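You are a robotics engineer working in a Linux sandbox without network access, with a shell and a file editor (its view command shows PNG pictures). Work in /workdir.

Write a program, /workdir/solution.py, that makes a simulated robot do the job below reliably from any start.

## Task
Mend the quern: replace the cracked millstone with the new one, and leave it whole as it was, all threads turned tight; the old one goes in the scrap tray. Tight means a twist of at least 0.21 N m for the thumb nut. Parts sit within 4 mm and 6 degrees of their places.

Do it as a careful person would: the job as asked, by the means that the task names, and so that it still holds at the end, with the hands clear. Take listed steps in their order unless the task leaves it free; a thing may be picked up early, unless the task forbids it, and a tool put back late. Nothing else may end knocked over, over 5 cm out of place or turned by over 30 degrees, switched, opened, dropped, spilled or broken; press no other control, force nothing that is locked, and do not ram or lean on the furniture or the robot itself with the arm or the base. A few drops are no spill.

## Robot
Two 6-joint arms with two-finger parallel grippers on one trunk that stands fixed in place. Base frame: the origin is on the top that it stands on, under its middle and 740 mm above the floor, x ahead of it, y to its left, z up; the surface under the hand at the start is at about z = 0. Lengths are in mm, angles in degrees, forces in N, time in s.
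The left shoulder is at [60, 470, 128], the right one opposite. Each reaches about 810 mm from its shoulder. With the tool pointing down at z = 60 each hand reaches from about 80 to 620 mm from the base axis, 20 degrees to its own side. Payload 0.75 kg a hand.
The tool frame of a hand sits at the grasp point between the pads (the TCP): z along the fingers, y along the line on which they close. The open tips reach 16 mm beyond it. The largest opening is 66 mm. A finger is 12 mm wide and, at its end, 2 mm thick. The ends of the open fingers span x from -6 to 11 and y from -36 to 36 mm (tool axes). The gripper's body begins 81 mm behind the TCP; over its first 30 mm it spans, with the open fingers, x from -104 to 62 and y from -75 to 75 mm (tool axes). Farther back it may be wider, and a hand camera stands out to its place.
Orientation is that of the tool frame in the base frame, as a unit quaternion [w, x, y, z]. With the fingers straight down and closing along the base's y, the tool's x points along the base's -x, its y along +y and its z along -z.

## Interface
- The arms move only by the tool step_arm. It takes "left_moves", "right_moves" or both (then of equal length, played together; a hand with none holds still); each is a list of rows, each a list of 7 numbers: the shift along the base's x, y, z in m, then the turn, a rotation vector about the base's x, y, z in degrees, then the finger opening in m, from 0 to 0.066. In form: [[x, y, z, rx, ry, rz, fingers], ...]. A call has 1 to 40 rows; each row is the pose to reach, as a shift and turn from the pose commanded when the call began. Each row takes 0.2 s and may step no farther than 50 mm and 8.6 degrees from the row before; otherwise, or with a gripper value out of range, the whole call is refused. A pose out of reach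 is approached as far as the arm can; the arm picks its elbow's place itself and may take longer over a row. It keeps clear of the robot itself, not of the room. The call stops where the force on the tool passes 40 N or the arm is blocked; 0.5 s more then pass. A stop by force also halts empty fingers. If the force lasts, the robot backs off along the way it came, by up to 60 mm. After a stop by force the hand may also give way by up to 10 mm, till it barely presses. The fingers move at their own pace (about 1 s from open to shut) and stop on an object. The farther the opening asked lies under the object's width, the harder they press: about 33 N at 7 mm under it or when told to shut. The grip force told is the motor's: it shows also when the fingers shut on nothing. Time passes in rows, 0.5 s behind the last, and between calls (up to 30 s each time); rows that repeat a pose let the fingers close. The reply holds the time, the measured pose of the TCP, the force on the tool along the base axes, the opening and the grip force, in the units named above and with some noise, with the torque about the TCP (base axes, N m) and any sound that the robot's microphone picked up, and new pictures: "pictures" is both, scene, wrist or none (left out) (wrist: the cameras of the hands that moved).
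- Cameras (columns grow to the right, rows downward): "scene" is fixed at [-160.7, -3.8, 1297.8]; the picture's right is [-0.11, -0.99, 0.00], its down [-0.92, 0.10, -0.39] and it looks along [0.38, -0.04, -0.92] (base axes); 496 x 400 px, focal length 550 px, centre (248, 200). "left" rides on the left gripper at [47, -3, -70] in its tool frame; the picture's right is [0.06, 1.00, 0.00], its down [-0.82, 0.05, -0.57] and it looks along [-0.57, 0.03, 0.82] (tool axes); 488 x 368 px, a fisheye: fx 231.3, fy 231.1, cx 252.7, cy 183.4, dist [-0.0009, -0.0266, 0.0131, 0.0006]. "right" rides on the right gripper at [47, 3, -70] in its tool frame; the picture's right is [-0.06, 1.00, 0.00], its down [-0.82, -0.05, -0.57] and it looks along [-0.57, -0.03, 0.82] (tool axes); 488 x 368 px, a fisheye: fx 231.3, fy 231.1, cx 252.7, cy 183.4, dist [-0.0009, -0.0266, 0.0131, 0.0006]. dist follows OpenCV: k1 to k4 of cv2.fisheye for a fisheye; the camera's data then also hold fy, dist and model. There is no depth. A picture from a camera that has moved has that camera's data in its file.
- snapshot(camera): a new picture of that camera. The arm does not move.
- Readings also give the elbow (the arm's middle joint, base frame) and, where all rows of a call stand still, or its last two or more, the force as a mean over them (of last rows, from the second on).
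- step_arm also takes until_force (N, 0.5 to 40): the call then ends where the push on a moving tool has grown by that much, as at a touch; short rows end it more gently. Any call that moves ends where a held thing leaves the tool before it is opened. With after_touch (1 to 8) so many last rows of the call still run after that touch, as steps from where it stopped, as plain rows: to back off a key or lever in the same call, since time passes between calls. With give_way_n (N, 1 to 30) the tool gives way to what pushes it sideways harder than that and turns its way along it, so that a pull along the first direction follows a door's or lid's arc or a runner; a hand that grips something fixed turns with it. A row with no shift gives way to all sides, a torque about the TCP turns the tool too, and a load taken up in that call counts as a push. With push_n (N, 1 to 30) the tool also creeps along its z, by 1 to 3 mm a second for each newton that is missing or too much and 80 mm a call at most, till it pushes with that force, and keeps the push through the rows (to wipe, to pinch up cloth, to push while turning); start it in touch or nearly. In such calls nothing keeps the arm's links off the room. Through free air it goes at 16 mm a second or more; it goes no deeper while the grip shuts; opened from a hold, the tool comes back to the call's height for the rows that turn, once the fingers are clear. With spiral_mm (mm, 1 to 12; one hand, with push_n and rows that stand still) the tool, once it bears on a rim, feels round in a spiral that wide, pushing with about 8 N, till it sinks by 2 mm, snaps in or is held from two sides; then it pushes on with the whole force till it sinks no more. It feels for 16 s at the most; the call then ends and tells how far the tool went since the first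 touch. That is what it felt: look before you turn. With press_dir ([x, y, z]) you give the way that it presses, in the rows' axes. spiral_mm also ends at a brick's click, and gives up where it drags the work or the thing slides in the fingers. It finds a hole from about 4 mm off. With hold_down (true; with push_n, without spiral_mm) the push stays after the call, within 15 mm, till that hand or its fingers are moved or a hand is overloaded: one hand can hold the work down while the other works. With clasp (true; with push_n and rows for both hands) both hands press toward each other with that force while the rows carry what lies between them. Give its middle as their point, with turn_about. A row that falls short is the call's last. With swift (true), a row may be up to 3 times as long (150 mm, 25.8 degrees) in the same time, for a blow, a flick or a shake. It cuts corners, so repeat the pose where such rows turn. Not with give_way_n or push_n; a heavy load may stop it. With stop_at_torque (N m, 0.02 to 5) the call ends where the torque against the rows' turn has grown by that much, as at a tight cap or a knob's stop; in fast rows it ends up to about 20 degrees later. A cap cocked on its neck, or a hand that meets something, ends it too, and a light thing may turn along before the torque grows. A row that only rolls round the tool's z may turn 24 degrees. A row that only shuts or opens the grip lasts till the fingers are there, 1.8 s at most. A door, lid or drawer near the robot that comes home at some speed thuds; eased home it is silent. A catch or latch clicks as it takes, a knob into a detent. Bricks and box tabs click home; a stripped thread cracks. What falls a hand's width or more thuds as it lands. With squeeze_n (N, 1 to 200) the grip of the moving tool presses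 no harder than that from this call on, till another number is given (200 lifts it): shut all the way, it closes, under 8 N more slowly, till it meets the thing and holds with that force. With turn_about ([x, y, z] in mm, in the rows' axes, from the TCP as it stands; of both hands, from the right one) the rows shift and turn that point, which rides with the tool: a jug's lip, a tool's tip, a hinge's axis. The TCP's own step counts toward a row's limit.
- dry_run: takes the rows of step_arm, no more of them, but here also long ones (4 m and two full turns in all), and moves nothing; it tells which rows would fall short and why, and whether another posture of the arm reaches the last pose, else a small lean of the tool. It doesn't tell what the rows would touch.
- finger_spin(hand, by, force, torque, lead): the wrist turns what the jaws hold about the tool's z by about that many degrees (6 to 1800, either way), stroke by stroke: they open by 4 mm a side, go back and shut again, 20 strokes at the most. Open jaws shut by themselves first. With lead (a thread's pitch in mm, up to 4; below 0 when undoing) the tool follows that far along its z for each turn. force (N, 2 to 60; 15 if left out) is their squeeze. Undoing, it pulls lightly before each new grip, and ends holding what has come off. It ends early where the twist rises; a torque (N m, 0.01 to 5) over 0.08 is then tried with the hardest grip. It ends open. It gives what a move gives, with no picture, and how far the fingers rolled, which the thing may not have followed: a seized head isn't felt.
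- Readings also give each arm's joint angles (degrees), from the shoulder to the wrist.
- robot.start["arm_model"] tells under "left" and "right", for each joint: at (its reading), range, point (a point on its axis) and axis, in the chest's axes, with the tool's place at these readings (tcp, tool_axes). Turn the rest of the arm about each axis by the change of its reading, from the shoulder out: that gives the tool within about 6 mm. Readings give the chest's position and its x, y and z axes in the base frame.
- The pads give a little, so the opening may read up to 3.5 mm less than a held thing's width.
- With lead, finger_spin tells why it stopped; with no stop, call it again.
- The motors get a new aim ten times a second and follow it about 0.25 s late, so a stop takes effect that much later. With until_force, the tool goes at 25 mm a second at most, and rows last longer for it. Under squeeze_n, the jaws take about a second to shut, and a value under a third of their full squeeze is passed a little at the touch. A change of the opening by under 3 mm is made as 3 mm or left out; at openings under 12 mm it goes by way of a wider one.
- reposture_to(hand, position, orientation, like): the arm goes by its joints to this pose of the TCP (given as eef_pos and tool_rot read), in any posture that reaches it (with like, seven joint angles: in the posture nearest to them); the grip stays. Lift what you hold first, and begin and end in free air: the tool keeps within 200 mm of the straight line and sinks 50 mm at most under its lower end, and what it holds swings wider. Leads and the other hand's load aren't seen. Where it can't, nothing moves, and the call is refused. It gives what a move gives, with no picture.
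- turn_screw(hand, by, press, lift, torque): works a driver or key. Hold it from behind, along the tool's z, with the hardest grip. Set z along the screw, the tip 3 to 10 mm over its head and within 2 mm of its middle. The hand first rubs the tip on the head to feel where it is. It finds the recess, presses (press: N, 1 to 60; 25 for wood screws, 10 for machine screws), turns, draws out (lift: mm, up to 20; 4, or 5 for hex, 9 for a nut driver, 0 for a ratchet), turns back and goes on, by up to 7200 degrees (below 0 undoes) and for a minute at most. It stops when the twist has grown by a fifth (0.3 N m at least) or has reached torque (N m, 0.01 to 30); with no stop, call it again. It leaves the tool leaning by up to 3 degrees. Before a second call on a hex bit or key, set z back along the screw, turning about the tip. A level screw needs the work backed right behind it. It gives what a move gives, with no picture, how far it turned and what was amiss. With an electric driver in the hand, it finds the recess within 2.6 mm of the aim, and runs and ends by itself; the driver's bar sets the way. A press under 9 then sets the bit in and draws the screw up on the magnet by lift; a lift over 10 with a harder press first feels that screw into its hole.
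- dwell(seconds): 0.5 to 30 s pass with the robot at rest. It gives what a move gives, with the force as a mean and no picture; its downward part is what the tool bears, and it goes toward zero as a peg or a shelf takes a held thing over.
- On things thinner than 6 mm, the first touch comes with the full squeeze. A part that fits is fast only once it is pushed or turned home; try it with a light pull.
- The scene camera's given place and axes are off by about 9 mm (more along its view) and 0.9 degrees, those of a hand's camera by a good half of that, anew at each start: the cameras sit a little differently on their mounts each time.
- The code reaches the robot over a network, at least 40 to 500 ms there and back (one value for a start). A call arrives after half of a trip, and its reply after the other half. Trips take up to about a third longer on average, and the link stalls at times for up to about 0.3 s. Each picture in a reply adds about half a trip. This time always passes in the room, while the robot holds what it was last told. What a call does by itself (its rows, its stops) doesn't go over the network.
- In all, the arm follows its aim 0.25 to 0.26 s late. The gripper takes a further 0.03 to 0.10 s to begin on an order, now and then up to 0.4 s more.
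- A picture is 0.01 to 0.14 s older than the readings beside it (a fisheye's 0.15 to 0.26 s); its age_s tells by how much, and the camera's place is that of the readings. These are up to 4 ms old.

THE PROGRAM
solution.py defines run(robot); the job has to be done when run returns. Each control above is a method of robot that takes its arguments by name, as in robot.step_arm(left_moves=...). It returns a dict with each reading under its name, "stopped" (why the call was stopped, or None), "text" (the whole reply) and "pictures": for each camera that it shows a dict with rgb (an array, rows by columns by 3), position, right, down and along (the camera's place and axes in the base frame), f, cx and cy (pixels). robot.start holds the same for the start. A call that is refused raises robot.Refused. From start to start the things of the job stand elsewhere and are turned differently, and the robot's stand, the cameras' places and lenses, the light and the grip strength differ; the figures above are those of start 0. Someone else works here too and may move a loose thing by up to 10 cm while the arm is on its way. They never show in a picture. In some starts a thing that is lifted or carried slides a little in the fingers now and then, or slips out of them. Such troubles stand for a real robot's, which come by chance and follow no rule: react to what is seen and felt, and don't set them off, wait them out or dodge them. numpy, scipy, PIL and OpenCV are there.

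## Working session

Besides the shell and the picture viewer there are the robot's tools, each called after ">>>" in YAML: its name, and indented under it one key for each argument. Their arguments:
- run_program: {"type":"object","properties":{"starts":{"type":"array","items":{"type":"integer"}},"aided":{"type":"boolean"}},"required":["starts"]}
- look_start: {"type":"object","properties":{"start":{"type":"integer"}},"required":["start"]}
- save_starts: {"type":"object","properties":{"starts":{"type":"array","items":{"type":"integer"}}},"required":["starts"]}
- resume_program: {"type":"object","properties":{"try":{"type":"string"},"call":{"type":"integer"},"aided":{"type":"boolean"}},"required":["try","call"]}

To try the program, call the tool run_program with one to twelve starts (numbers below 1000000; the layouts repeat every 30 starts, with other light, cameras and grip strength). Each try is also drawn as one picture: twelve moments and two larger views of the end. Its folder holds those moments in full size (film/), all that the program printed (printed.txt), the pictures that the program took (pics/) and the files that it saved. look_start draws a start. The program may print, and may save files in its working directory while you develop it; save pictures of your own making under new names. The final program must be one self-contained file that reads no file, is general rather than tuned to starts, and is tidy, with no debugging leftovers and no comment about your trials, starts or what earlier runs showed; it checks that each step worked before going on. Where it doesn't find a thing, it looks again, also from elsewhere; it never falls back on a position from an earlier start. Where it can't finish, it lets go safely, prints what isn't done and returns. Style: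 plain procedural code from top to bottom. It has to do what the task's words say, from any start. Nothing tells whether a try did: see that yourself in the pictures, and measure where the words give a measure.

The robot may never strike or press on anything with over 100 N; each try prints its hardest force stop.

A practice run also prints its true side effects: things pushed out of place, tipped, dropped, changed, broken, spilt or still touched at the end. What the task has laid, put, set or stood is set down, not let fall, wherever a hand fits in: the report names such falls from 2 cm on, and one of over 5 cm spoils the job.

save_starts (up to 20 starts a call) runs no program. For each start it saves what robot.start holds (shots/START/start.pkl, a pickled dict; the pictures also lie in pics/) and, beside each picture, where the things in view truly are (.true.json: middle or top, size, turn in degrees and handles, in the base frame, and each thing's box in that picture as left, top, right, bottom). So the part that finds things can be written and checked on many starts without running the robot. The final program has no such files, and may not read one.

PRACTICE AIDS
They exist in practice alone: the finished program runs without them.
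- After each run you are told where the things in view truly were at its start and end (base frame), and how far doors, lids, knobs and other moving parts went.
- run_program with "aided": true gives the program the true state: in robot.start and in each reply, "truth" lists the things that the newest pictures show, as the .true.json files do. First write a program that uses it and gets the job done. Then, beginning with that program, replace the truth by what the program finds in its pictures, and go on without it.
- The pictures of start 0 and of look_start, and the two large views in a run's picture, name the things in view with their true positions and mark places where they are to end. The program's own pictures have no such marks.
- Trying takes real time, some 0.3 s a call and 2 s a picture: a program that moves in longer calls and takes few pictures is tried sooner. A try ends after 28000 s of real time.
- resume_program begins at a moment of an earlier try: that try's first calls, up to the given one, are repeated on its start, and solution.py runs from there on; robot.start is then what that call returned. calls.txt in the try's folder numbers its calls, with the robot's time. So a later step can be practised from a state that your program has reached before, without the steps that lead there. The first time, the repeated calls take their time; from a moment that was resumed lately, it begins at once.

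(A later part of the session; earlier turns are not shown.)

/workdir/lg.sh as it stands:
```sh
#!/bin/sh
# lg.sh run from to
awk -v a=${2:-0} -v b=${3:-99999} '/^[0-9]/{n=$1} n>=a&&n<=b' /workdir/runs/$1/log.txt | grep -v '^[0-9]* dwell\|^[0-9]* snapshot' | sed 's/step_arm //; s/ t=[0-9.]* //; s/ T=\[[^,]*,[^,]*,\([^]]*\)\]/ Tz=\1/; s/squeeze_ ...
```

View /workdir/v/a.png

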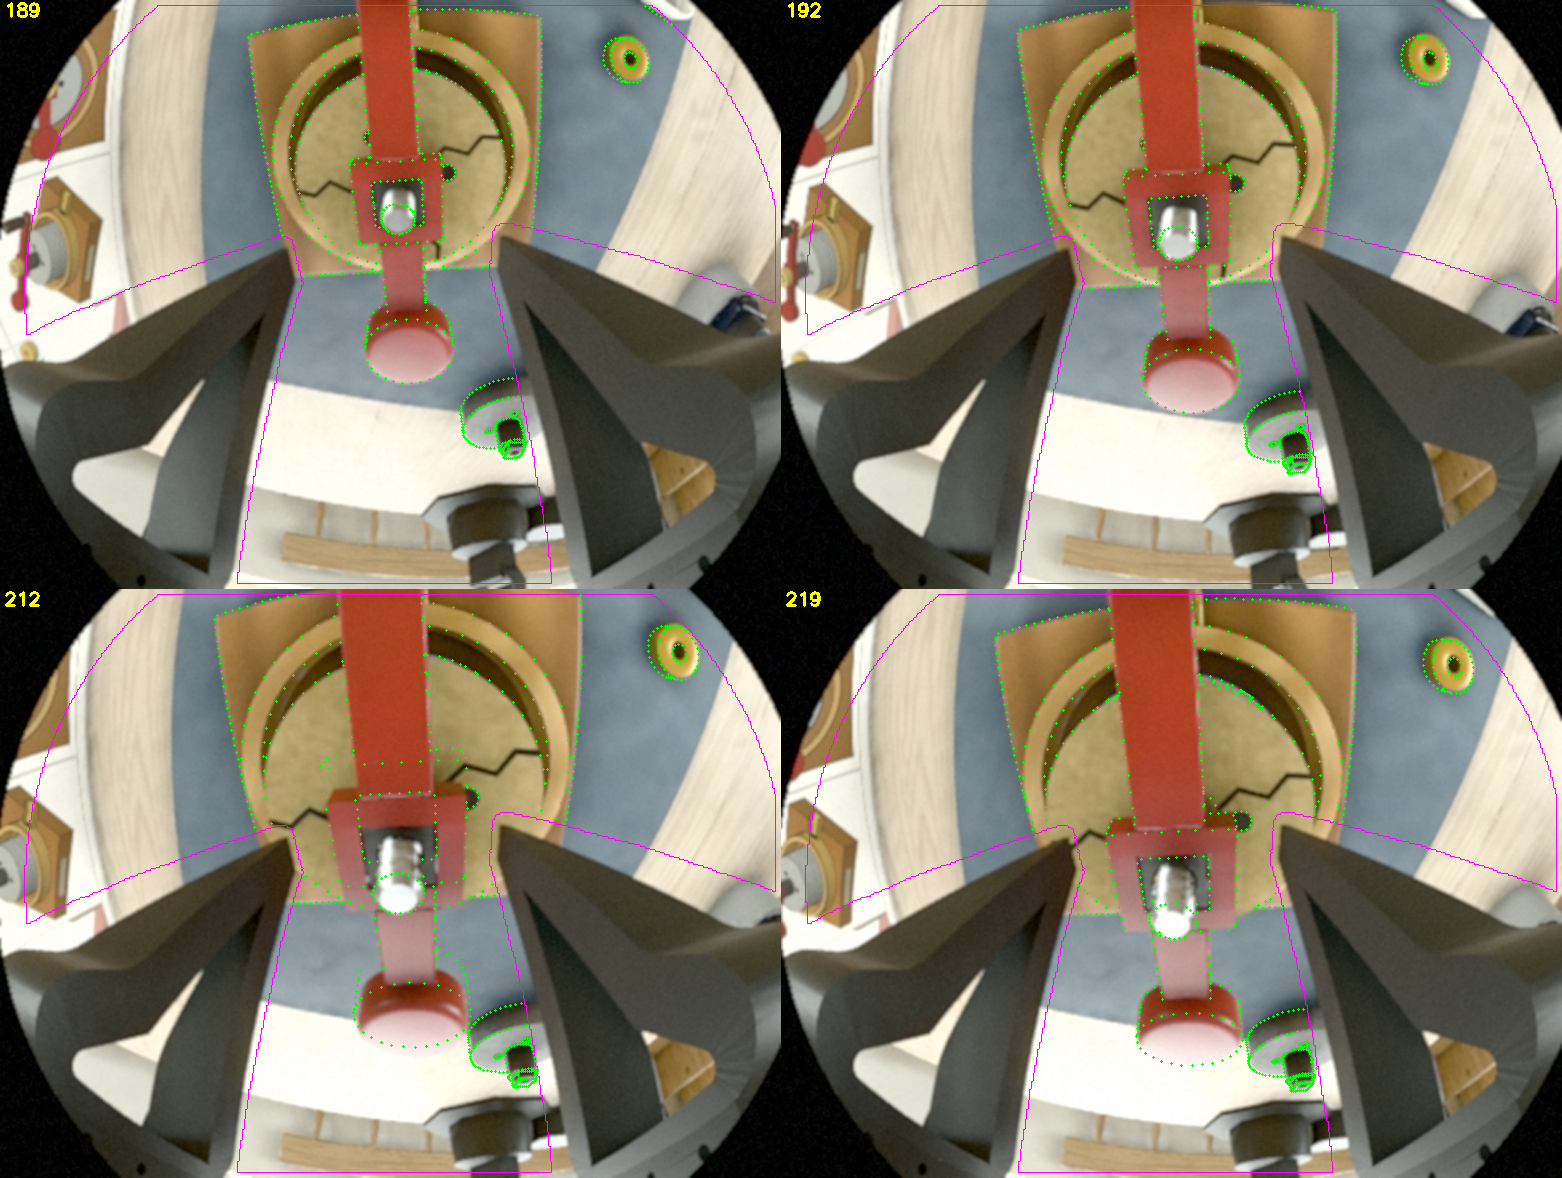

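```bash
cd /workdir; ./lg.sh 018_start1 216 372 170 | grep -v "truth scrap\|truth thumb" | sed 's/tilt=\[[^]]*\] //' | cut -c1-150
```

```text
 crank seen 0.72 [358.4 224.6 9.5] yaw -30.4 tilt 0.5 change [ 0.2 0.7 0.1 0.2 0.5 -0.1]
 truth quern base [319.0, 43.0, 75.0] yaw -73.0 tilt 0
 truth millstone [151.0, 163.0, 40.0] yaw 151.0 tilt 0
 truth cracked millstone [317.0, 53.0, 94.0] yaw -73.0 tilt 0
 truth quern crank [358.0, 223.0, 36.0] yaw -30.0 tilt 0
 CHECKPOINT 2 216
217 l rows=7 at=[361.5 225. 205.6] j7=5.9 F=[0.1, -1.0, -1.8] Tz= 0.0 w=52.5/0.0
218 l rows=9 at=[288.6 438.9 257.6] j7=-3.2 F=[2.7, -1.1, 1.8] Tz= 0.03 w=52.5/0.0
219 r rows=20 at=[314.6 11.7 172.4] j7=7.8 F=[-3.0, -5.4, -1.4] Tz= 0.0 w=52.0/0.1
220 r rows=4 at=[314.8 55.2 164.3] j7=4.8 F=[-3.7, -6.1, -2.0] Tz= -0.03 w=52.0/0.1
221 r rows=2 at=[316.9 56.2 156.9] j7=4.7 F=[-0.6, -0.1, 2.0] Tz= 0.0 w=52.0/0.0
 quern seen 0.80 [319.2 54.1 10.8] yaw -73.1 tilt 0.0
 cracked millstone seen 0.83 [319.2 54.9 65. ] yaw -72.9 tilt 0.0 change [-0. 0.7 0.2 0. -0. 0.1]
224 r rows=20 at=[318.7 52.1 149.7] j7=-109.7 F=[2.7, 6.3, 0.5] Tz= 0.03 w=52.0/0.1
225 r rows=9 at=[319.3 51.1 147.2] j7=-158.8 F=[3.0, 8.6, 1.4] Tz= -0.01 w=52.0/0.1
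226 r rows=3 at=[316.2 52.4 131.5] j7=-158.1 F=[3.7, 7.2, 1.3] Tz= -0.03 w=52.0/0.1
 quern seen 0.85 [319.3 53.4 10.4] yaw -73.1 tilt 0.1
 cracked millstone seen 0.76 [319.1 53.9 64.5] yaw -72.9 tilt 0.0 change [-0.2 0.5 -0.1 -0. 0. 0. ]
229 r rows=5 at=[315.3 50.3 105.7] j7=-157.2 F=[3.6, 7.2, 0.6] Tz= 0.02 w=52.0/0.0
 quern seen 0.82 [319.4 53.6 10.1] yaw -73.2 tilt 0.1
 cracked millstone seen 0.78 [319.1 54.1 64.2] yaw -73.2 tilt 0.1 change [-0.2 0.5 0. -0.1 -0. -0.2]
232 r rows=2 at=[314.9 49.3 106.2] j7=-157.3 F=[2.6, 6.1, 0.8] Tz= -0.05 w=26.7/31.9
233 r rows=3 at=[314. 47.6 107.9] j7=-157.2 F=[2.4, 6.4, -9.8] Tz= 0.05 w=26.7/32.0
234 r rows=3 at=[314.8 47.5 116.4] j7=-158.3 F=[1.1, 2.3, -7.5] Tz= -0.01 w=26.7/32.2
235 r rows=5 at=[314.6 48.5 135.1] j7=-157.7 F=[-0.1, 0.6, -8.8] Tz= 0.01 w=26.7/31.8
236 r rows=5 at=[314.8 48.8 155.1] j7=-158.3 F=[-1.7, -1.4, -8.9] Tz= 0.0 w=26.7/32.1
237 r rows=5 at=[315.5 49.7 179.5] j7=-158.8 F=[-2.0, -5.3, -7.2] Tz= -0.02 w=26.7/32.6
238 r rows=4 at=[315.4 49.4 196.6] j7=-158.8 F=[-4.0, -7.2, -8.2] Tz= 0.05 w=26.7/32.2
 cracked millstone seen 0.83 [319.7 54.2 155. ] yaw -73.0 tilt 0.3 change [-0.2 -0.6 0.3 -0.4 0.2 0.3]
241 r rows=2 at=[315.2 49. 201.3] j7=-159.0 F=[-4.2, -8.0, -8.3] Tz= -0.01 w=26.7/31.7
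242 r rows=20 at=[ 150.6 -212.5 212.7] j7=-147.9 F=[2.0, 3.6, -4.8] Tz= 0.04 w=26.7/31.5
243 r rows=7 at=[ 148.2 -217. 126.7] j7=-145.5 F=[-0.4, -0.2, -3.1] Tz= -0.04 w=26.7/32.1
 cracked millstone seen 0.90 [ 152.1 -212.9 84.3] yaw -71.0 tilt 0.6 change [-0.1 -0.1 -0.3 -0.2 0.2 -0. ]
 scrap tray seen 0.85 [ 211.5 -149.5 10.7] yaw -4.0 tilt 0.0 change [ 4.2 -0. -0.3 -0. -0. 0.8]
246 r rows=2 at=[ 148. -220. 135.9] j7=-145.5 F=[0.6, 0.9, -7.6] Tz= 0.03 w=26.7/32.1
247 r rows=20 at=[ 194.7 -163.1 136.6] j7=-43.7 F=[-1.4, -4.3, -6.1] Tz= -0.02 w=26.7/31.9
248 r rows=8 at=[ 215.7 -139.9 134.4] j7=-2.6 F=[-1.8, -4.8, -6.3] Tz= 0.02 w=26.7/32.2
249 r rows=5 at=[ 214.4 -142. 85.5] j7=-1.8 F=[0.3, 0.3, -4.0] Tz= 0.01 w=26.7/31.9
 cracked millstone seen 0.82 [ 212.1 -148.2 43.4] yaw 130.7 tilt 0.3 change [-0.1 0. 0.1 0.1 0.1 -0.1]
252 r rows=5 at=[ 213.2 -143.6 64.9] j7=-1.9 F=[0.0, 1.1, -2.8] Tz= 0.0 w=26.7/31.9
253 r rows=2 at=[ 212.4 -143.8 59.7] j7=-1.6 F=[0.7, 2.1, -5.1] Tz= 0.0 w=26.7/32.1
254 r rows=2 at=[ 212.6 -144.1 57.2] j7=-1.6 F=[-0.5, 1.7, 5.7] Tz= -0.08 w=26.7/32.1
255 r rows=2 at=[ 212.6 -144. 57.3] j7=-1.6 F=[-1.4, -0.5, 4.8] Tz= -0.01 w=26.7/32.1
 cracked millstone seen 0.85 [ 210.6 -149.8 15.4] yaw 130.5 tilt 0.3 change [ 0.1 0.1 0. 0.3 -0.1 -0.2]
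258 r rows=2 at=[ 213.4 -144. 57.2] j7=-1.9 F=[-0.4, 1.2, 0.8] Tz= 0.0 w=51.7/0.1
259 r rows=5 at=[ 213.9 -144.6 99.7] j7=-2.3 F=[-0.4, 1.2, -2.7] Tz= 0.01 w=51.7/0.1
 cracked millstone seen 0.91 [ 210.3 -150.4 15.3] yaw 130.7 tilt 0.3 change [-0.3 -0.6 -0.1 -0.2 0.3 0.1]
 scrap tray seen 0.89 [ 212.5 -147.3 9.5] yaw -4.2 tilt 0.0 change [ 1. 2.2 -1.2 -0. 0. -0.2]
 truth quern base [319.0, 42.0, 75.0] yaw -73.0 tilt 0
 truth millstone [151.0, 163.0, 40.0] yaw 151.0 tilt 0
 truth cracked millstone [207.0, -154.0, 44.0] yaw 130.0 tilt 0
 truth quern crank [358.0, 223.0, 36.0] yaw -30.0 tilt 0
 CHECKPOINT 3 263
264 r rows=6 at=[ 213.4 -145.1 203.9] j7=-3.1 F=[0.0, 1.0, -2.2] Tz= -0.02 w=51.7/0.0
265 r rows=20 at=[ 287.7 -439.7 255.1] j7=3.1 F=[1.2, -0.1, -0.1] Tz= 0.03 w=51.7/0.1
266 l rows=20 at=[166.5 190.9 145.5] j7=52.0 F=[-1.2, 2.4, -0.9] Tz= -0.01 w=52.5/0.1
267 l rows=3 at=[155.7 166.3 133.3] j7=55.3 F=[-1.3, 2.2, 0.6] Tz= -0.04 w=52.5/0.0
 new millstone seen 0.64 [153. 161.5 11.8] yaw 31.5 tilt 0.7 change [-2.2 -4.8 0.8 -0.2 -0.7 1.2]
 stone turn [(151, np.float64(27.1)), (-88, np.float64(11.7)), (32, np.float64(10.2))]
270 l rows=20 at=[148.9 158.4 140.1] j7=-62.5 F=[-0.3, -0.3, -3.2] Tz= -0.04 w=52.5/0.0
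271 l rows=6 at=[151.2 158. 79.6] j7=-62.1 F=[-0.5, -0.5, 1.8] Tz= -0.02 w=52.5/0.1
 new millstone seen 0.80 [151.9 160.6 11.8] yaw 150.8 tilt 0.3 change [-1.1 -0.9 -0.1 -0.2 0.7 -0.7]
 stone turn [(151, np.float64(29.5)), (-89, np.float64(9.2)), (31, np.float64(6.6))]
274 l rows=5 at=[149.8 159.2 52. ] j7=-63.4 F=[0.4, 0.7, 6.5] Tz= 0.0 w=52.3/0.1
275 l rows=2 at=[149.3 160. 53.1] j7=-63.7 F=[-1.2, -1.2, -2.4] Tz= -0.04 w=52.5/0.1
276 l rows=2 at=[149.6 159. 54.6] j7=-63.6 F=[0.5, -2.5, -2.3] Tz= -0.03 w=52.5/0.1
 new millstone seen 0.74 [151.9 160.4 11.6] yaw 150.4 tilt 0.3 change [ 0. -0.1 -0.2 -0. 0.1 -0.4]
279 l rows=2 at=[150. 158.4 55.3] j7=-63.3 F=[0.7, -2.3, 0.6] Tz= -0.01 w=25.9/32.2
280 l rows=3 at=[149.5 160.1 60. ] j7=-63.3 F=[0.4, -2.0, -7.8] Tz= -0.01 w=25.9/31.4
281 l rows=5 at=[149.9 158.9 79.8] j7=-63.7 F=[-0.2, -0.3, -8.5] Tz= -0.03 w=25.9/32.0
 new millstone seen 0.75 [151.8 160.3 36.2] yaw 151.0 tilt 0.4 change [-0.1 -0.4 -0.3 -0.1 0. 0.9]
284 l rows=6 at=[148.3 159.9 199.2] j7=-63.3 F=[0.6, -0.5, -7.0] Tz= 0.01 w=25.9/31.8
285 l rows=20 at=[312.5 89.3 196.8] j7=9.8 F=[-3.5, 4.7, -6.4] Tz= 0.01 w=25.9/31.8
286 l rows=10 at=[395.5 56.9 189.1] j7=49.9 F=[-5.7, 6.1, -8.0] Tz= -0.02 w=25.9/32.4
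287 l rows=2 at=[394.2 54.9 186.3] j7=50.1 F=[3.4, -4.0, -5.6] Tz= -0.01 w=25.9/32.0
 new millstone seen 0.77 [390.9 55.4 142.8] yaw -72.9 tilt 1.0 change [-0.1 -0.1 0.1 -0.1 0.2 0.1]
 quern seen 0.77 [319.7 53.1 10.6] yaw -72.9 tilt 0.0
290 l rows=7 at=[320.5 53.5 197.8] j7=57.2 F=[4.9, -7.8, -3.2] Tz= -0.05 w=25.9/32.0
291 l rows=4 at=[322.3 52.3 191.4] j7=56.6 F=[2.6, -6.6, -2.9] Tz= -0.03 w=25.9/32.0
292 l rows=2 at=[322.4 52.8 185. ] j7=56.8 F=[4.8, -7.6, -3.4] Tz= -0.03 w=25.9/31.7
293 l rows=2 at=[322.2 53.2 185.2] j7=56.8 F=[0.0, -2.5, -7.2] Tz= 0.01 w=25.9/32.2
294 l rows=2 at=[322. 53.4 185.5] j7=56.9 F=[1.1, -1.4, -6.7] Tz= 0.0 w=25.9/32.2
 new millstone seen 0.80 [319.1 53.6 142.2] yaw -72.8 tilt 0.1 change [ 0. -0.1 0.1 -0.1 0. -0.1]
 quern seen 1.00 [318.6 52. 11.1] yaw -72.9 tilt 0.0
 hover [-0.6 -1.6 1.9 -0. -0.1 -0.1]
297 l rows=2 at=[320.9 52.5 190.9] j7=57.2 F=[-0.7, 0.6, -7.5] Tz= -0.03 w=25.9/32.4
298 l rows=2 at=[321.4 52.2 188.6] j7=56.7 F=[-2.5, 5.5, -8.0] Tz= 0.0 w=25.9/32.2
 new millstone seen 0.83 [318.7 52.1 144.8] yaw -73.4 tilt 0.0 change [ 0.1 0. -0. 0. -0.1 -0.1]
 quern seen 0.99 [318.7 52. 11.1] yaw -73.0 tilt 0.0
 hover [ 0. -0.1 -0.7 -0. -0. 0.4]
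301 l rows=2 at=[321.7 51.4 188.5] j7=57.0 F=[-0.1, -0.9, -3.6] Tz= -0.02 w=25.9/31.5
302 l rows=2 at=[321.9 51.4 186.4] j7=57.2 F=[2.6, -3.1, -3.4] Tz= -0.03 w=25.9/32.1
303 l rows=2 at=[321.8 52.6 179.7] j7=57.2 F=[5.1, -6.9, -3.5] Tz= 0.01 w=25.9/31.6
304 l rows=2 at=[321.5 52.8 174.2] j7=56.9 F=[5.1, -7.7, -2.4] Tz= -0.01 w=25.9/31.9
305 l rows=2 at=[321.4 52.7 174.2] j7=57.0 F=[0.4, 0.9, -4.0] Tz= 0.0 w=25.9/32.3
306 l rows=2 at=[321.4 51.6 169.1] j7=57.3 F=[-1.8, 4.1, -6.6] Tz= -0.04 w=25.9/31.8
307 l rows=5 at=[322. 52.4 148.8] j7=56.9 F=[3.5, -5.7, -4.4] Tz= -0.01 w=25.9/31.3
308 l rows=5 at=[321.9 52.3 130.1] j7=56.9 F=[0.8, -0.1, -3.0] Tz= -0.01 w=25.9/31.9
309 l rows=4 at=[321.4 51.9 117.1] j7=57.5 F=[1.0, -0.3, -3.1] Tz= -0.01 w=25.9/32.4
310 l rows=2 at=[321.3 52.1 113.1] j7=57.3 F=[0.4, -0.4, -3.5] Tz= -0.01 w=25.9/32.1
311 l rows=2 at=[321.6 52.4 108. ] j7=56.9 F=[-1.8, 4.2, -3.3] Tz= 0.05 w=25.9/31.8
312 l rows=2 at=[322. 51.6 107.8] j7=57.0 F=[1.2, -2.0, 10.8] Tz= -0.06 w=25.9/32.1
313 l rows=2 at=[322. 51.6 107.8] j7=57.0 F=[-2.8, 4.2, 0.6] Tz= 0.01 w=25.9/31.9
 new millstone seen 0.74 [319.3 51.5 64.5] yaw -72.9 tilt 0.0 change [-0.2 0.1 0.5 0.2 0. 0.1]
 quern seen 0.82 [318.8 51.8 10.4] yaw -72.6 tilt 0.0
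 slip_on 0 False 0.04192673789408019
 truth millstone [316.0, 51.0, 94.0] yaw -73.0 tilt 0
 truth quern crank [358.0, 223.0, 36.0] yaw -30.0 tilt 0
 truth quern base [319.0, 42.0, 75.0] yaw -73.0 tilt 0
316 l rows=2 at=[321.8 51.9 107.5] j7=56.9 F=[-0.8, 2.2, -0.4] Tz= -0.03 w=51.9/0.1
317 l rows=4 at=[322.4 51.2 152. ] j7=56.9 F=[0.6, -1.0, -2.6] Tz= 0.02 w=51.9/0.0
 quern seen 0.86 [318.5 51.9 10.6] yaw -72.8 tilt 0.0
 new millstone seen 0.66 [318.7 51.5 65.2] yaw -72.8 tilt 0.1 change [ 0.2 -0.3 0.5 0. 0. 0.2]
 truth quern base [319.0, 42.0, 75.0] yaw -73.0 tilt 0
 truth millstone [316.0, 51.0, 94.0] yaw -73.0 tilt 0
 truth cracked millstone [207.0, -154.0, 44.0] yaw 130.0 tilt 0
 truth quern crank [358.0, 223.0, 36.0] yaw -30.0 tilt 0
 CHECKPOINT 4 319
320 l rows=2 at=[322.4 50.6 169.4] j7=57.0 F=[-0.1, -2.4, -1.7] Tz= 0.01 w=51.9/0.0
321 l rows=14 at=[357.7 222.8 173.4] j7=5.8 F=[4.4, -3.5, 0.3] Tz= 0.0 w=51.9/0.0
322 l rows=6 at=[362.3 225.1 116.6] j7=5.0 F=[-1.1, 0.2, 0.2] Tz= -0.02 w=51.9/0.1
 crank seen 0.70 [358.5 225. 9.6] yaw -30.2 tilt 1.1 change [0. 0.3 0.2 0.7 0.2 0.2]
325 l rows=6 at=[360.4 222.5 53.7] j7=6.4 F=[0.9, 0.2, 1.5] Tz= 0.05 w=51.9/0.0
 crank seen 0.65 [358.6 224.3 8.8] yaw -30.3 tilt 0.6 change [ 0.1 -0.7 -0.8 -0.8 -0.2 -0.1]
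328 l rows=5 at=[360.9 222.8 28. ] j7=5.5 F=[0.0, -0.4, 2.2] Tz= -0.02 w=51.9/0.0
 crank seen 0.59 [358.6 224. 9.5] yaw -30.4 tilt 0.3 change [ 0. -0.2 0.7 -0.4 -0.3 -0.2]
331 l rows=2 at=[360.9 223. 27.1] j7=5.4 F=[2.2, -0.2, 4.7] Tz= 0.02 w=29.5/32.1
332 l rows=3 at=[360.1 224.7 34.9] j7=5.2 F=[1.3, -0.4, -4.2] Tz= -0.01 w=29.5/31.3
333 l rows=5 at=[361.7 224. 52.5] j7=5.0 F=[1.7, 0.4, -5.3] Tz= -0.04 w=29.5/32.5
 crank seen 0.71 [358.9 225.6 35.4] yaw -30.5 tilt 0.7 change [-0.3 0.4 -0.1 0.1 0.2 -0. ]
336 l rows=6 at=[361.8 223.8 178.9] j7=5.5 F=[1.6, -0.7, -4.6] Tz= 0.02 w=29.5/32.3
337 l rows=14 at=[318.3 48. 176. ] j7=-17.4 F=[-3.6, 5.5, -4.0] Tz= 0.02 w=29.5/32.3
338 l rows=2 at=[319. 48. 174.4] j7=-17.7 F=[0.6, -1.5, 0.3] Tz= 0.0 w=29.5/32.2
 crank seen 0.65 [318.5 50.8 156.2] yaw -72.8 tilt 0.5 change [-0. 0. -0.1 -0.3 -0.1 0. ]
 quern seen 0.96 [318.5 52. 10.7] yaw -73.0 tilt 0.0
 new millstone seen 0.91 [318.5 51.9 65.2] yaw -73.1 tilt 0.0 change [-0.2 0.2 0. -0. -0. -0. ]
341 l rows=2 at=[319.7 48.2 166.9] j7=-18.1 F=[-0.1, 0.5, -1.7] Tz= 0.03 w=29.5/31.9
342 l rows=3 at=[320.1 48.9 161.6] j7=-17.9 F=[0.4, -0.6, 0.0] Tz= 0.0 w=29.5/32.4
 crank seen 0.72 [319.4 52. 143.6] yaw -73.0 tilt 0.5 change [ 0. -0. 0.1 0.1 -0.3 -0. ]
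 quern seen 0.96 [318.9 51.8 10.7] yaw -73.1 tilt 0.0
 new millstone seen 0.95 [318.8 51.7 65.2] yaw -73.1 tilt 0.0 change [-0.1 -0. 0. 0. 0. 0. ]
 hover [-0.6 -0.3 0.1 -0.3 0.3 -0.1]
345 l rows=3 at=[318.6 49.5 152.8] j7=-18.4 F=[2.1, -3.3, -1.6] Tz= 0.0 w=29.5/32.0
346 l rows=2 at=[318.7 49.7 149.4] j7=-18.0 F=[1.4, -5.3, -0.8] Tz= 0.0 w=29.5/31.6
347 l rows=2 at=[319.1 48.8 145.4] j7=-18.0 F=[2.6, -3.4, -1.0] Tz= 0.04 w=29.5/32.2
348 l rows=2 at=[320.5 47.6 145.4] j7=-18.3 F=[3.2, -5.9, -1.7] Tz= -0.01 w=29.5/31.8
349 l rows=2 at=[320.3 47.8 145.1] j7=-18.2 F=[3.0, -4.7, -0.7] Tz= -0.01 w=29.5/32.5
350 l rows=2 at=[319.3 50.1 144.2] j7=-18.0 F=[-0.1, -0.9, -2.9] Tz= 0.05 w=29.5/32.0
351 l rows=2 at=[319.2 50.2 144.5] j7=-18.2 F=[2.6, -3.8, -2.1] Tz= 0.01 w=29.5/31.9
352 l rows=2 at=[319.7 49.4 145.9] j7=-17.9 F=[0.3, -1.8, -3.2] Tz= -0.01 w=29.5/31.7
 crank seen 0.70 [318.9 52.2 128.6] yaw -72.9 tilt 0.3 change [-0. 0.1 0.1 0.3 0.1 0. ]
 quern seen 0.92 [318.7 51.6 10.8] yaw -73.1 tilt 0.0
 new millstone seen 0.97 [318.7 51.3 65.3] yaw -73.1 tilt 0.0 change [ 0.1 -0.1 -0. 0. 0. -0. ]
 hover [-0.2 -0.9 -0.7 -0.3 -0. -0.2]
355 l rows=2 at=[320.5 48.4 146.6] j7=-18.2 F=[1.3, -3.4, -1.7] Tz= -0.03 w=29.5/32.5
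356 l rows=2 at=[319.6 47.9 146.8] j7=-18.2 F=[3.8, -5.1, -0.7] Tz= -0.03 w=29.5/32.7
357 l rows=2 at=[319.5 47.9 146.8] j7=-18.2 F=[2.9, -6.1, -1.0] Tz= 0.0 w=29.5/31.7
358 l rows=2 at=[319.4 48.5 146. ] j7=-17.8 F=[2.7, -4.6, 0.0] Tz= -0.05 w=29.5/31.8
 crank seen 0.72 [318.3 51.7 127.5] yaw -72.8 tilt 0.2 change [ 0. -0.1 -0. -0.1 -0. -0. ]
 quern seen 0.94 [318.9 51.9 10.7] yaw -73.1 tilt 0.0
 new millstone seen 0.97 [318.9 51.5 65.3] yaw -73.1 tilt 0.1 change [ 0. -0.1 -0. 0. 0. -0. ]
 hover [ 0.6 -0.2 0.5 0. -0.2 -0.3]
361 l rows=2 at=[319.5 48.9 141.4] j7=-18.0 F=[1.5, -2.7, -1.1] Tz= 0.0 w=29.5/31.6
362 l rows=2 at=[319.7 49. 136.9] j7=-18.4 F=[-1.0, 1.8, -1.9] Tz= 0.0 w=29.5/31.7
363 l rows=2 at=[320.2 48.3 136. ] j7=-17.9 F=[0.7, -1.8, -0.2] Tz= 0.04 w=29.5/31.8
364 l rows=2 at=[320.1 48.9 132.7] j7=-18.0 F=[0.8, -2.4, -0.6] Tz= 0.04 w=29.5/31.8
365 l rows=2 at=[320. 48.9 131.3] j7=-18.4 F=[-0.1, -0.7, 9.7] Tz= 0.01 w=29.5/32.0
366 l rows=2 at=[320. 48.8 131.3] j7=-18.4 F=[-0.5, -0.2, 6.6] Tz= 0.02 w=29.5/31.9
 crank seen 0.73 [319.2 51.6 113.3] yaw -73.4 tilt 0.2 change [ 0. -0. -0.2 0.1 -0.1 -0. ]
 quern seen 0.82 [318.8 51.9 10.9] yaw -73.1 tilt 0.1
 new millstone seen 0.98 [318.9 51.5 65.3] yaw -73.1 tilt 0.1 change [ 0.1 -0.1 -0.1 -0. 0.1 -0. ]
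 slip_on 0 True -0.708817640439662
 truth millstone [316.0, 51.0, 94.0] yaw -73.0 tilt 0
 truth quern crank [317.0, 49.0, 140.0] yaw -74.0 tilt 0
 truth quern base [319.0, 42.0, 75.0] yaw -73.0 tilt 0
369 l rows=2 at=[320.1 48.5 130.5] j7=-18.4 F=[0.3, -1.3, 0.7] Tz= -0.01 w=52.5/0.0
370 l rows=4 at=[318.6 50.6 169. ] j7=-18.3 F=[0.4, -1.5, -2.4] Tz= 0.03 w=52.5/0.2
 quern seen 0.89 [318.7 51.8 10.9] yaw -73.0 tilt 0.0
 crank seen 0.70 [318.9 51.7 113.3] yaw -73.4 tilt 0.0 change [ 0.3 -0.1 -0.7 0. 0. -0.4]
 truth quern base [319.0, 42.0, 75.0] yaw -73.0 tilt 0
 truth millstone [316.0, 51.0, 94.0] yaw -73.0 tilt 0
 truth cracked millstone [207.0, -154.0, 44.0] yaw 130.0 tilt 0
 truth quern crank [317.0, 49.0, 140.0] yaw -74.0 tilt 0
 CHECKPOINT 5 372
```

```bash
cd /workdir; ./lg.sh 018_start1 394 500 230 | grep -v "truth scrap\|truth mill\|truth crack\|quern seen\|truth quern crank" | sed 's/tilt=\[[^]]*\] //; s/change.*//' | cut -c1-190; cat runs/018_start1/printed.txt | tail
```

```text
 thumb nut seen 0.67 [321.1 48.5 141.3] yaw 76.0 tilt 5.6 
396 l rows=3 at=[318.6 51.5 173.7] j7=-3.2 F=[-3.5, 5.0, -2.5] Tz= -0.01 w=29.1/17.0
397 reposture_tohand=left l rows=0 at=[318.3 51.2 173.7] j7=-3.2 F=[-2.0, 3.5, -2.0] Tz= -0.03 w=29.1/17.6
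398 l rows=9 at=[317.6 50.9 173.4] j7=159.9 F=[-1.1, 2.4, -1.3] Tz= 0.0 w=29.1/17.2
399 l rows=5 at=[314.7 57.9 167.6] j7=158.5 F=[2.5, -5.6, 0.0] Tz= 0.01 w=29.1/17.3
400 l rows=3 at=[317.7 53.2 167.6] j7=157.2 F=[2.2, -3.5, 0.3] Tz= 0.01 w=29.1/17.3
401 l rows=2 at=[318.8 52. 167.3] j7=157.0 F=[-1.2, 1.1, 0.3] Tz= -0.04 w=29.1/18.0
 thumb nut seen 0.74 [318.7 51.5 144.6] yaw -121.6 tilt 0.4 
 hover [ 0.2 0.5 -1.2 0.4 0.2 -0. ]
404 l rows=2 at=[318.7 53.9 162.9] j7=156.8 F=[0.5, -0.5, 0.7] Tz= 0.04 w=29.1/17.3
405 l rows=2 at=[319.8 53.6 157.1] j7=157.3 F=[0.1, -0.2, 3.7] Tz= 0.01 w=29.1/17.1
406 l rows=2 at=[319.9 53. 156.1] j7=157.2 F=[-1.1, 0.9, 5.3] Tz= 0.01 w=29.0/17.0
407 l rows=2 at=[319.2 51.8 151. ] j7=156.5 F=[-1.3, 3.1, 2.3] Tz= 0.01 w=28.3/18.1
408 l rows=2 at=[319.2 51.9 150.9] j7=156.7 F=[1.2, -0.6, 9.6] Tz= -0.02 w=28.3/18.4
409 l rows=2 at=[319.2 51.9 150.9] j7=156.8 F=[-1.4, 2.6, 7.5] Tz= -0.03 w=28.3/18.8
 thumb nut seen 0.57 [318.9 52.6 129.1] yaw -121.7 tilt 0.7 
 slip_on 0 True 6.361672491934499
 truth thumb nut [316.0, 51.0, 140.0] yaw 0.0 tilt 6
 truth quern base [319.0, 42.0, 75.0] yaw -73.0 tilt 0
412stop_at_torque=0.15 l rows=14 at=[318.2 53.9 148.8] j7=-1.6 F=[-2.2, 2.9, 1.8] Tz= 0.02 w=28.6/19.0
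413stop_at_torque=0.15 l rows=14 at=[319.5 52.2 146.5] j7=-159.7 F=[-0.8, 0.8, -2.3] Tz= 0.02 w=28.7/18.9
414 l rows=2 at=[319.7 52.4 146.4] j7=-159.9 F=[-1.0, 0.5, 0.2] Tz= 0.02 w=43.6/0.1
 thumb nut seen 0.84 [318.5 52. 130.3] yaw -121.6 tilt 0.0 
417 l rows=8 at=[318.2 51.3 146.2] j7=-0.6 F=[-0.3, 0.6, 0.7] Tz= 0.03 w=43.6/0.0
418 l rows=8 at=[318.1 51.4 145.1] j7=159.4 F=[-1.5, 2.3, -0.7] Tz= 0.0 w=43.6/0.1
419 l rows=3 at=[317.2 54.5 145.8] j7=161.4 F=[-2.8, 4.1, -1.5] Tz= 0.03 w=43.6/0.1
420 l rows=3 at=[318.8 52.7 149.1] j7=161.5 F=[-2.6, 5.0, -1.1] Tz= -0.01 w=43.6/0.0
 thumb nut seen 0.74 [318.7 52.1 130.8] yaw -121.8 tilt 0.0 
423squeeze_n=20 l rows=2 at=[318.6 52.5 149.4] j7=161.3 F=[-3.2, 4.9, 0.0] Tz= -0.01 w=29.1/18.6
424 l rows=2 at=[318.6 52.4 149.3] j7=161.3 F=[-0.9, 1.8, 9.0] Tz= -0.02 w=29.1/18.4
425stop_at_torque=0.15 l rows=9 at=[319.3 51.1 148.8] j7=1.0 F=[-1.7, 2.6, 5.8] Tz= 0.05 w=29.1/18.4
426stop_at_torque=0.15 l rows=9 at=[318.2 52. 147.7] j7=-159.6 F=[-4.0, 6.6, 3.1] Tz= 0.07 w=29.1/18.1
 stroke from 8.10204383559082 None None 0.07
 truth thumb nut [316.0, 51.0, 137.0] yaw 80.0 tilt 0
 truth quern base [319.0, 42.0, 75.0] yaw -73.0 tilt 0
427 l rows=2 at=[318.3 51.9 146.2] j7=-160.2 F=[-1.5, 0.6, 1.4] Tz= 0.03 w=44.1/0.1
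428 l rows=9 at=[318.7 51.7 143.1] j7=-0.6 F=[-2.6, 1.8, -1.3] Tz= 0.0 w=44.1/0.0
429 l rows=9 at=[318.2 52. 143.1] j7=159.9 F=[-2.0, 3.5, -0.2] Tz= 0.01 w=44.1/0.0
430 l rows=3 at=[317.4 52.9 147.8] j7=160.1 F=[1.5, -2.3, -0.4] Tz= 0.01 w=44.1/0.0
431 l rows=2 at=[316.9 53.3 151.2] j7=159.9 F=[1.7, -3.1, -0.7] Tz= 0.02 w=44.1/0.1
432 l rows=2 at=[317.6 53.1 151.6] j7=159.8 F=[1.3, -4.0, 0.5] Tz= 0.01 w=44.1/0.1
433 l rows=2 at=[319.7 51.5 151.8] j7=159.7 F=[2.3, -3.0, 1.1] Tz= 0.01 w=44.1/0.0
434 l rows=2 at=[319.2 52. 151.7] j7=159.6 F=[-0.3, 0.1, 0.6] Tz= -0.01 w=44.1/0.2
 thumb nut seen 0.62 [318.7 52.1 129.8] yaw -121.7 tilt 0.0 
437squeeze_n=20 l rows=2 at=[318.8 52.7 150.1] j7=159.6 F=[-1.8, 2.8, 1.5] Tz= 0.02 w=29.1/17.4
438stop_at_torque=0.15 l rows=8 at=[319.4 50.8 149.5] j7=0.0 F=[1.1, -2.0, 1.9] Tz= 0.07 w=29.1/17.6
439stop_at_torque=0.15 l rows=8 at=[318.3 52.2 148.8] j7=-159.7 F=[0.2, 0.3, 6.7] Tz= 0.03 w=29.0/17.5
 stroke from 6.88446724481075 None None 0.03
 truth thumb nut [316.0, 51.0, 136.0] yaw 121.0 tilt 0
 truth quern base [319.0, 42.0, 75.0] yaw -73.0 tilt 0
440 l rows=2 at=[319. 52.4 148.5] j7=-160.1 F=[0.4, -0.4, 0.6] Tz= -0.01 w=43.9/0.0
441 l rows=9 at=[318.3 52.5 148.4] j7=-0.5 F=[-2.6, 4.2, -1.3] Tz= -0.01 w=43.9/0.1
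442 l rows=9 at=[318.4 52.3 148.5] j7=159.6 F=[-0.5, 2.4, 0.1] Tz= 0.02 w=43.9/0.2
 thumb nut seen 0.69 [319. 52.1 128.2] yaw -121.7 tilt 0.0 
445squeeze_n=20 l rows=2 at=[319.2 51.2 148.3] j7=159.6 F=[-1.7, 2.1, 0.2] Tz= 0.01 w=28.3/17.3
446stop_at_torque=0.15 l rows=8 at=[318.6 52.1 147.7] j7=0.1 F=[-1.5, 1.1, -0.3] Tz= 0.03 w=28.3/17.4
447stop_at_torque=0.15 l rows=8 at=[319.6 51.4 147.1] j7=-159.7 F=[2.8, -4.5, 0.9] Tz= 0.01 w=28.3/17.7
 stroke from 5.487459286547605 None None 0.01
 truth thumb nut [316.0, 51.0, 134.0] yaw 162.0 tilt 0
 truth quern base [319.0, 42.0, 75.0] yaw -73.0 tilt 0
448 l rows=2 at=[319.1 52.1 145.3] j7=-160.1 F=[1.7, -3.8, 0.7] Tz= 0.01 w=44.5/0.0
449 l rows=9 at=[319.2 52.1 145.2] j7=-0.4 F=[1.0, -0.2, -0.4] Tz= 0.0 w=44.5/0.1
450 l rows=9 at=[318.5 52.9 146.1] j7=159.7 F=[-1.0, 1.3, -0.9] Tz= -0.02 w=44.5/0.0
451 l rows=2 at=[319.1 52.6 147.4] j7=159.9 F=[1.8, -4.9, -0.5] Tz= 0.01 w=44.5/0.0
 thumb nut seen 0.67 [319.1 52.3 127. ] yaw -121.6 tilt 0.0 
454squeeze_n=20 l rows=2 at=[318.9 52.5 149. ] j7=159.9 F=[2.6, -3.8, -0.5] Tz= -0.01 w=29.2/17.3
455stop_at_torque=0.15 l rows=8 at=[319.3 51.5 148.7] j7=0.2 F=[4.3, -6.0, 1.4] Tz= 0.05 w=29.2/17.8
456stop_at_torque=0.15 l rows=8 at=[318.5 52.1 148.1] j7=-159.6 F=[2.2, -2.8, -2.5] Tz= 0.02 w=29.2/18.0
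 stroke from 4.142628642483146 None None 0.02
 truth thumb nut [316.0, 51.0, 133.0] yaw -157.0 tilt 0
 truth quern base [319.0, 42.0, 75.0] yaw -73.0 tilt 0
457 l rows=2 at=[318.4 52.5 148.4] j7=-160.0 F=[0.8, -1.3, -1.4] Tz= 0.04 w=44.2/0.1
458 l rows=9 at=[318.4 52.5 149.7] j7=-0.4 F=[0.6, -1.0, -0.9] Tz= 0.01 w=44.2/0.0
459 l rows=9 at=[319.5 51.8 150.2] j7=159.5 F=[2.0, -2.8, 0.8] Tz= 0.03 w=44.2/0.1
460 l rows=2 at=[319.7 54.7 147.1] j7=159.4 F=[0.0, 0.5, -1.6] Tz= -0.02 w=44.2/0.2
461 l rows=2 at=[319.5 54.4 147.4] j7=159.5 F=[2.1, -3.1, 1.2] Tz= -0.02 w=44.2/0.0
462 l rows=2 at=[318.8 53.9 147.5] j7=159.5 F=[1.3, -0.2, 0.5] Tz= 0.0 w=44.2/0.0
 thumb nut seen 0.72 [318.6 52.1 125.6] yaw -121.7 tilt 0.0 
465 l rows=2 at=[318.5 52.1 144.4] j7=159.4 F=[-2.1, 3.1, -1.4] Tz= 0.02 w=44.2/0.0
 thumb nut seen 0.75 [318.7 52.3 125.5] yaw -121.7 tilt 0.0 
468squeeze_n=20 l rows=2 at=[318.9 51.6 143.6] j7=159.4 F=[-1.0, 2.6, -0.5] Tz= -0.01 w=28.9/18.6
469stop_at_torque=0.15 l rows=32 at=[318.9 51.9 142.8] j7=0.0 F=[-0.7, 1.7, 1.3] Tz= 0.01 w=28.7/17.7
470stop_at_torque=0.15 l rows=32 at=[319.3 51.4 142.5] j7=-159.2 F=[-1.1, 1.9, -0.1] Tz= 0.07 w=28.5/17.6
 stroke from 2.6130470970968958 None None 0.07
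 truth thumb nut [316.0, 51.0, 132.0] yaw -113.0 tilt 0
 truth quern base [319.0, 42.0, 75.0] yaw -73.0 tilt 0
471 l rows=2 at=[319. 51.1 142.4] j7=-159.5 F=[0.3, -0.7, 0.2] Tz= 0.04 w=44.5/0.1
472 l rows=8 at=[318.4 50.9 143.1] j7=-0.7 F=[0.7, -0.2, 1.0] Tz= 0.01 w=44.5/0.0
473 l rows=8 at=[318.4 51.1 143. ] j7=159.4 F=[-0.6, 0.3, -0.8] Tz= -0.01 w=44.5/0.0
474 l rows=2 at=[317.8 52.2 145.5] j7=159.5 F=[2.8, -3.2, -0.4] Tz= 0.02 w=44.5/0.1
475 l rows=2 at=[319.3 53.9 145. ] j7=159.2 F=[2.5, -5.9, 0.8] Tz= 0.0 w=44.5/0.1
476 l rows=2 at=[319.5 53.9 145.2] j7=159.1 F=[3.0, -3.5, 0.4] Tz= 0.01 w=44.5/0.1
477 l rows=2 at=[318.6 53.4 146.1] j7=159.3 F=[0.1, 0.9, -2.3] Tz= -0.04 w=44.5/0.1
 thumb nut seen 0.81 [318.7 52.2 124.4] yaw -121.6 tilt 0.0 
480 l rows=2 at=[318.1 52.4 143.7] j7=159.3 F=[3.4, -5.5, 0.9] Tz= -0.02 w=44.5/0.0
 thumb nut seen 0.81 [318.7 52.3 124.1] yaw -121.7 tilt 0.0 
483 l rows=2 at=[318.7 52.6 143.8] j7=159.5 F=[4.4, -6.7, -0.9] Tz= 0.01 w=28.7/32.4
484stop_at_torque=0.15 l rows=32 at=[318.1 52.5 143.4] j7=-0.4 F=[1.5, -3.4, -2.6] Tz= 0.01 w=28.6/31.8
485stop_at_torque=0.15 l rows=32 at=[316.8 53.2 142.7] j7=-144.0 F=[2.3, -2.0, 0.4] Tz= -0.17 w=28.6/31.6 STOPPED stopped in row 30 (left hand): the torque grew by the amount asked; the comm
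486 l rows=1 at=[316.8 53.3 142.7] j7=-143.9 F=[0.9, -3.0, 0.8] Tz= 0.06 w=28.5/31.8
487 l rows=1 at=[316.8 53.3 142.7] j7=-144.0 F=[1.0, -1.7, 0.6] Tz= 0.31 w=28.5/33.1
488 l rows=1 at=[316.8 53.3 142.7] j7=-145.2 F=[1.1, -2.5, 2.3] Tz= 0.3 w=28.5/32.3
489 l rows=1 at=[316.8 53.3 142.7] j7=-146.3 F=[-1.4, 0.9, -0.4] Tz= 0.39 w=28.5/31.5
 stroke from 1.1961997426675168 stopped in row 30 (left hand): the torque grew by the amount asked; the commanded pose is now the measured one True 0.39
 truth thumb nut [315.0, 52.0, 130.0] yaw -61.0 tilt 0
 truth quern base [317.0, 43.0, 75.0] yaw -74.0 tilt 0
490 l rows=2 at=[316.9 53.2 142.6] j7=-148.8 F=[0.6, -2.8, 2.0] Tz= 0.04 w=43.6/0.0
491 l rows=3 at=[315.4 55.8 157. ] j7=-148.9 F=[-0.2, -0.5, -2.8] Tz= 0.04 w=43.6/0.0
492 reposture_tohand=left l rows=0 at=[316.4 54.7 164.3] j7=-149.8 F=[0.7, -0.7, -1.9] Tz= 0.0 w=43.6/0.2
 thumb nut seen 0.77 [317.5 53.1 123.1] yaw -122.3 tilt 0.0 
 truth quern base [317.0, 43.0, 75.0] yaw -74.0 tilt 0
 truth thumb nut [315.0, 52.0, 130.0] yaw -61.0 tilt 0
 CHECKPOINT 6 494
 mended
495 l rows=2 at=[317. 54.7 166.5] j7=-150.2 F=[1.4, -0.3, -1.9] Tz= -0.02 w=51.5/0.2
496 l rows=3 at=[316.9 54.8 205. ] j7=-150.1 F=[-3.4, 5.3, -2.1] Tz= 0.01 w=51.5/0.1
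497 l rows=20 at=[302.2 251. 234.9] j7=-65.1 F=[2.8, -2.2, 1.4] Tz= 0.0 w=51.5/0.0
498 l rows=19 at=[286.3 440.7 259.8] j7=-3.7 F=[2.6, 0.0, 1.7] Tz= 0.01 w=51.5/0.0
499 r rows=2 at=[ 287.7 -440.3 258.3] j7=2.9 F=[-0.4, -0.3, -0.3] Tz= 0.0 w=51.7/0.1
 calls 499 real 973 cpu 37
CHECKPOINT 0 76
CHECKPOINT 1 181
CHECKPOINT 2 216
CHECKPOINT 3 263
CHECKPOINT 4 319
CHECKPOINT 5 372
CHECKPOINT 6 494
mended
calls 499 real 973 cpu 37
```

>>> save_starts:
  starts: [30,31,32,33,34,35,36,37,38,39,40,41,42,43,44,45,46,47,48,49]

```text
shots/30: start.pkl, pics/000_scene.true.json, pics/000_right.true.json, pics/000_left.true.json
shots/31: start.pkl, pics/000_scene.true.json, pics/000_right.true.json, pics/000_left.true.json
shots/32: start.pkl, pics/000_scene.true.json, pics/000_right.true.json, pics/000_left.true.json
shots/33: start.pkl, pics/000_scene.true.json, pics/000_right.true.json, pics/000_left.true.json
shots/34: start.pkl, pics/000_scene.true.json, pics/000_right.true.json, pics/000_left.true.json
shots/35: start.pkl, pics/000_scene.true.json, pics/000_right.true.json, pics/000_left.true.json
shots/36: start.pkl, pics/000_scene.true.json, pics/000_right.true.json, pics/000_left.true.json
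shots/37: start.pkl, pics/000_scene.true.json, pics/000_right.true.json, pics/000_left.true.json
shots/38: start.pkl, pics/000_scene.true.json, pics/000_right.true.json, pics/000_left.true.json
shots/39: start.pkl, pics/000_scene.true.json, pics/000_right.true.json, pics/000_left.true.json
shots/40: start.pkl, pics/000_scene.true.json, pics/000_right.true.json, pics/000_left.true.json
shots/41: start.pkl, pics/000_scene.true.json, pics/000_right.true.json, pics/000_left.true.json
shots/42: start.pkl, pics/000_scene.true.json, pics/000_right.true.json, pics/000_left.true.json
shots/43: start.pkl, pics/000_scene.true.json, pics/000_right.true.json, pics/000_left.true.json
shots/44: start.pkl, pics/000_scene.true.json, pics/000_right.true.json, pics/000_left.true.json
shots/45: start.pkl, pics/000_scene.true.json, pics/000_right.true.json, pics/000_left.true.json
shots/46: start.pkl, pics/000_scene.true.json, pics/000_right.true.json, pics/000_left.true.json
shots/47: start.pkl, pics/000_scene.true.json, pics/000_right.true.json, pics/000_left.true.json
shots/48: start.pkl, pics/000_scene.true.json, pics/000_right.true.json, pics/000_left.true.json
shots/49: start.pkl, pics/000_scene.true.json, pics/000_right.true.json, pics/000_left.true.json
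```

>>> save_starts:
  starts: [60,61,62,63,64,65,66,67,68,69,70,71,72,73,74,75,76,77,78,79]

```text
shots/60: start.pkl, pics/000_scene.true.json, pics/000_right.true.json, pics/000_left.true.json
shots/61: start.pkl, pics/000_scene.true.json, pics/000_right.true.json, pics/000_left.true.json
shots/62: start.pkl, pics/000_scene.true.json, pics/000_right.true.json, pics/000_left.true.json
shots/63: start.pkl, pics/000_scene.true.json, pics/000_right.true.json, pics/000_left.true.json
shots/64: start.pkl, pics/000_scene.true.json, pics/000_right.true.json, pics/000_left.true.json
shots/65: start.pkl, pics/000_scene.true.json, pics/000_right.true.json, pics/000_left.true.json
shots/66: start.pkl, pics/000_scene.true.json, pics/000_right.true.json, pics/000_left.true.json
shots/67: start.pkl, pics/000_scene.true.json, pics/000_right.true.json, pics/000_left.true.json
shots/68: start.pkl, pics/000_scene.true.json, pics/000_right.true.json, pics/000_left.true.json
shots/69: start.pkl, pics/000_scene.true.json, pics/000_right.true.json, pics/000_left.true.json
shots/70: start.pkl, pics/000_scene.true.json, pics/000_right.true.json, pics/000_left.true.json
shots/71: start.pkl, pics/000_scene.true.json, pics/000_right.true.json, pics/000_left.true.json
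shots/72: start.pkl, pics/000_scene.true.json, pics/000_right.true.json, pics/000_left.true.json
shots/73: start.pkl, pics/000_scene.true.json, pics/000_right.true.json, pics/000_left.true.json
shots/74: start.pkl, pics/000_scene.true.json, pics/000_right.true.json, pics/000_left.true.json
shots/75: start.pkl, pics/000_scene.true.json, pics/000_right.true.json, pics/000_left.true.json
shots/76: start.pkl, pics/000_scene.true.json, pics/000_right.true.json, pics/000_left.true.json
shots/77: start.pkl, pics/000_scene.true.json, pics/000_right.true.json, pics/000_left.true.json
shots/78: start.pkl, pics/000_scene.true.json, pics/000_right.true.json, pics/000_left.true.json
shots/79: start.pkl, pics/000_scene.true.json, pics/000_right.true.json, pics/000_left.true.json
```

```bash
cd /workdir; ls shots | head -100 | tr '\n' ' '; ls shots/0 shots/0/pics; cat shots/0/pics/000_scene.true.json | head -c 1500; cat t13.py | head -40
```

```text
0 1 10 11 12 13 14 15 16 17 18 19 2 3 30 31 32 33 34 35 36 37 38 39 4 40 41 42 43 44 45 46 47 48 49 5 6 60 61 62 63 64 65 66 67 68 69 7 70 71 72 73 74 75 76 77 78 79 8 9 shots/0:
pics
start.pkl

shots/0/pics:
000_left.json
000_left.png
000_left.true.json
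000_right.json
000_right.png
000_right.true.json
000_scene.json
000_scene.png
000_scene.true.json
{"time_s": 0.0, "things": [{"name": "quern base", "centre": [317.0, -12.0, 75.0], "size": [175.0, 156.0, 128.0], "yaw": -48.0, "tilt": 0, "foot_top_z": [11.0, 139.0], "box": [191, 177, 279, 263]}, {"name": "millstone", "centre": [303.0, 202.0, 40.0], "size": [90.0, 90.0, 58.0], "yaw": 93.0, "tilt": 0, "foot_top_z": [11.0, 69.0], "box": [133, 212, 171, 250]}, {"name": "quern crank", "centre": [312.0, -6.0, 140.0], "size": [170.0, 38.0, 49.0], "yaw": -48.0, "tilt": 0, "foot_top_z": [115.0, 164.0], "box": [206, 172, 261, 233]}, {"name": "thumb nut", "centre": [311.0, -5.0, 130.0], "size": [30.0, 30.0, 13.0], "yaw": -48.0, "tilt": 0, "foot_top_z": [124.0, 137.0], "box": [227, 196, 240, 210]}, {"name": "cracked millstone", "centre": [311.0, -5.0, 94.0], "size": [90.0, 90.0, 58.0], "yaw": -48.0, "tilt": 0, "foot_top_z": [65.0, 123.0], "box": [215, 192, 253, 231]}, {"name": "scrap", "top": [244.0, -213.0, 15.0], "size": [129.0, 129.0], "yaw": -88.0}, {"name": "scrap tray", "centre": [244.0, -213.0, 22.0], "size": [135.0, 135.0, 22.0], "yaw": -88.0, "tilt": 0, "foot_top_z": [11.0, 33.0], "box": [291, 207, 355, 267]}, {"name": "quern board", "centre": [308.0, -18.0, 6.0], "size": [540.0, 310.0, 11.0], "yaw": -88.0, "tilt": 0, "foot_top_z": [0.0, 11.0], "box": [131, 158, 359, 298]}, {"name": "quern leaflet", "centre": [645.0, -22.0, 133.0], "size": [420.0, 193.0, 265.0], "yaw": -77.0, "tilt": 0, "foot_top_z": [0.0, 265.0], "box": [131, 6, 315, 155]}]}from dims import *
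def base(v): return refine([v],BASE,v.state['quern base'][0],[4,4,2,0.2,0.2,3],[(STONE,v.state['quern base'][0]@up(54))])[0]
its=[]
for run,ns in (('015_start0',(92,97,116,139,187,190,194)),('017_start0',(349,373,379,387,406,421,434))):
    V=pickle.load(open(f'runs/{run}/views.pkl','rb'))
    for n in ns:
        v=min(V,key=lambda v:abs(v.n-n)); B=base(v); o=[(BASE,B)]+([(NUT,v.state['thumb nut'][0])] if not 180<n<360 else [])
        T,sh=refine([v],CRANK,B@up(CRANK_SEAT),[1,1,3,1,1,3],o)
        T2,sh2=refine([v],CRANK[:3],B@up(CRANK_SEAT),[1,1,3,1,1,3],o+[(CRANK[3:],T)])
        print(v.n,round(sh,2),gap(inv(B@up(CRANK_SEAT))@T,np.eye(4)),round(sh2,2),gap(inv(B@up(CRANK_SEAT))@T2,np.eye(4)), 'basez',B[2,3].round(1),'cam',(v.at[2,3]).round())
```

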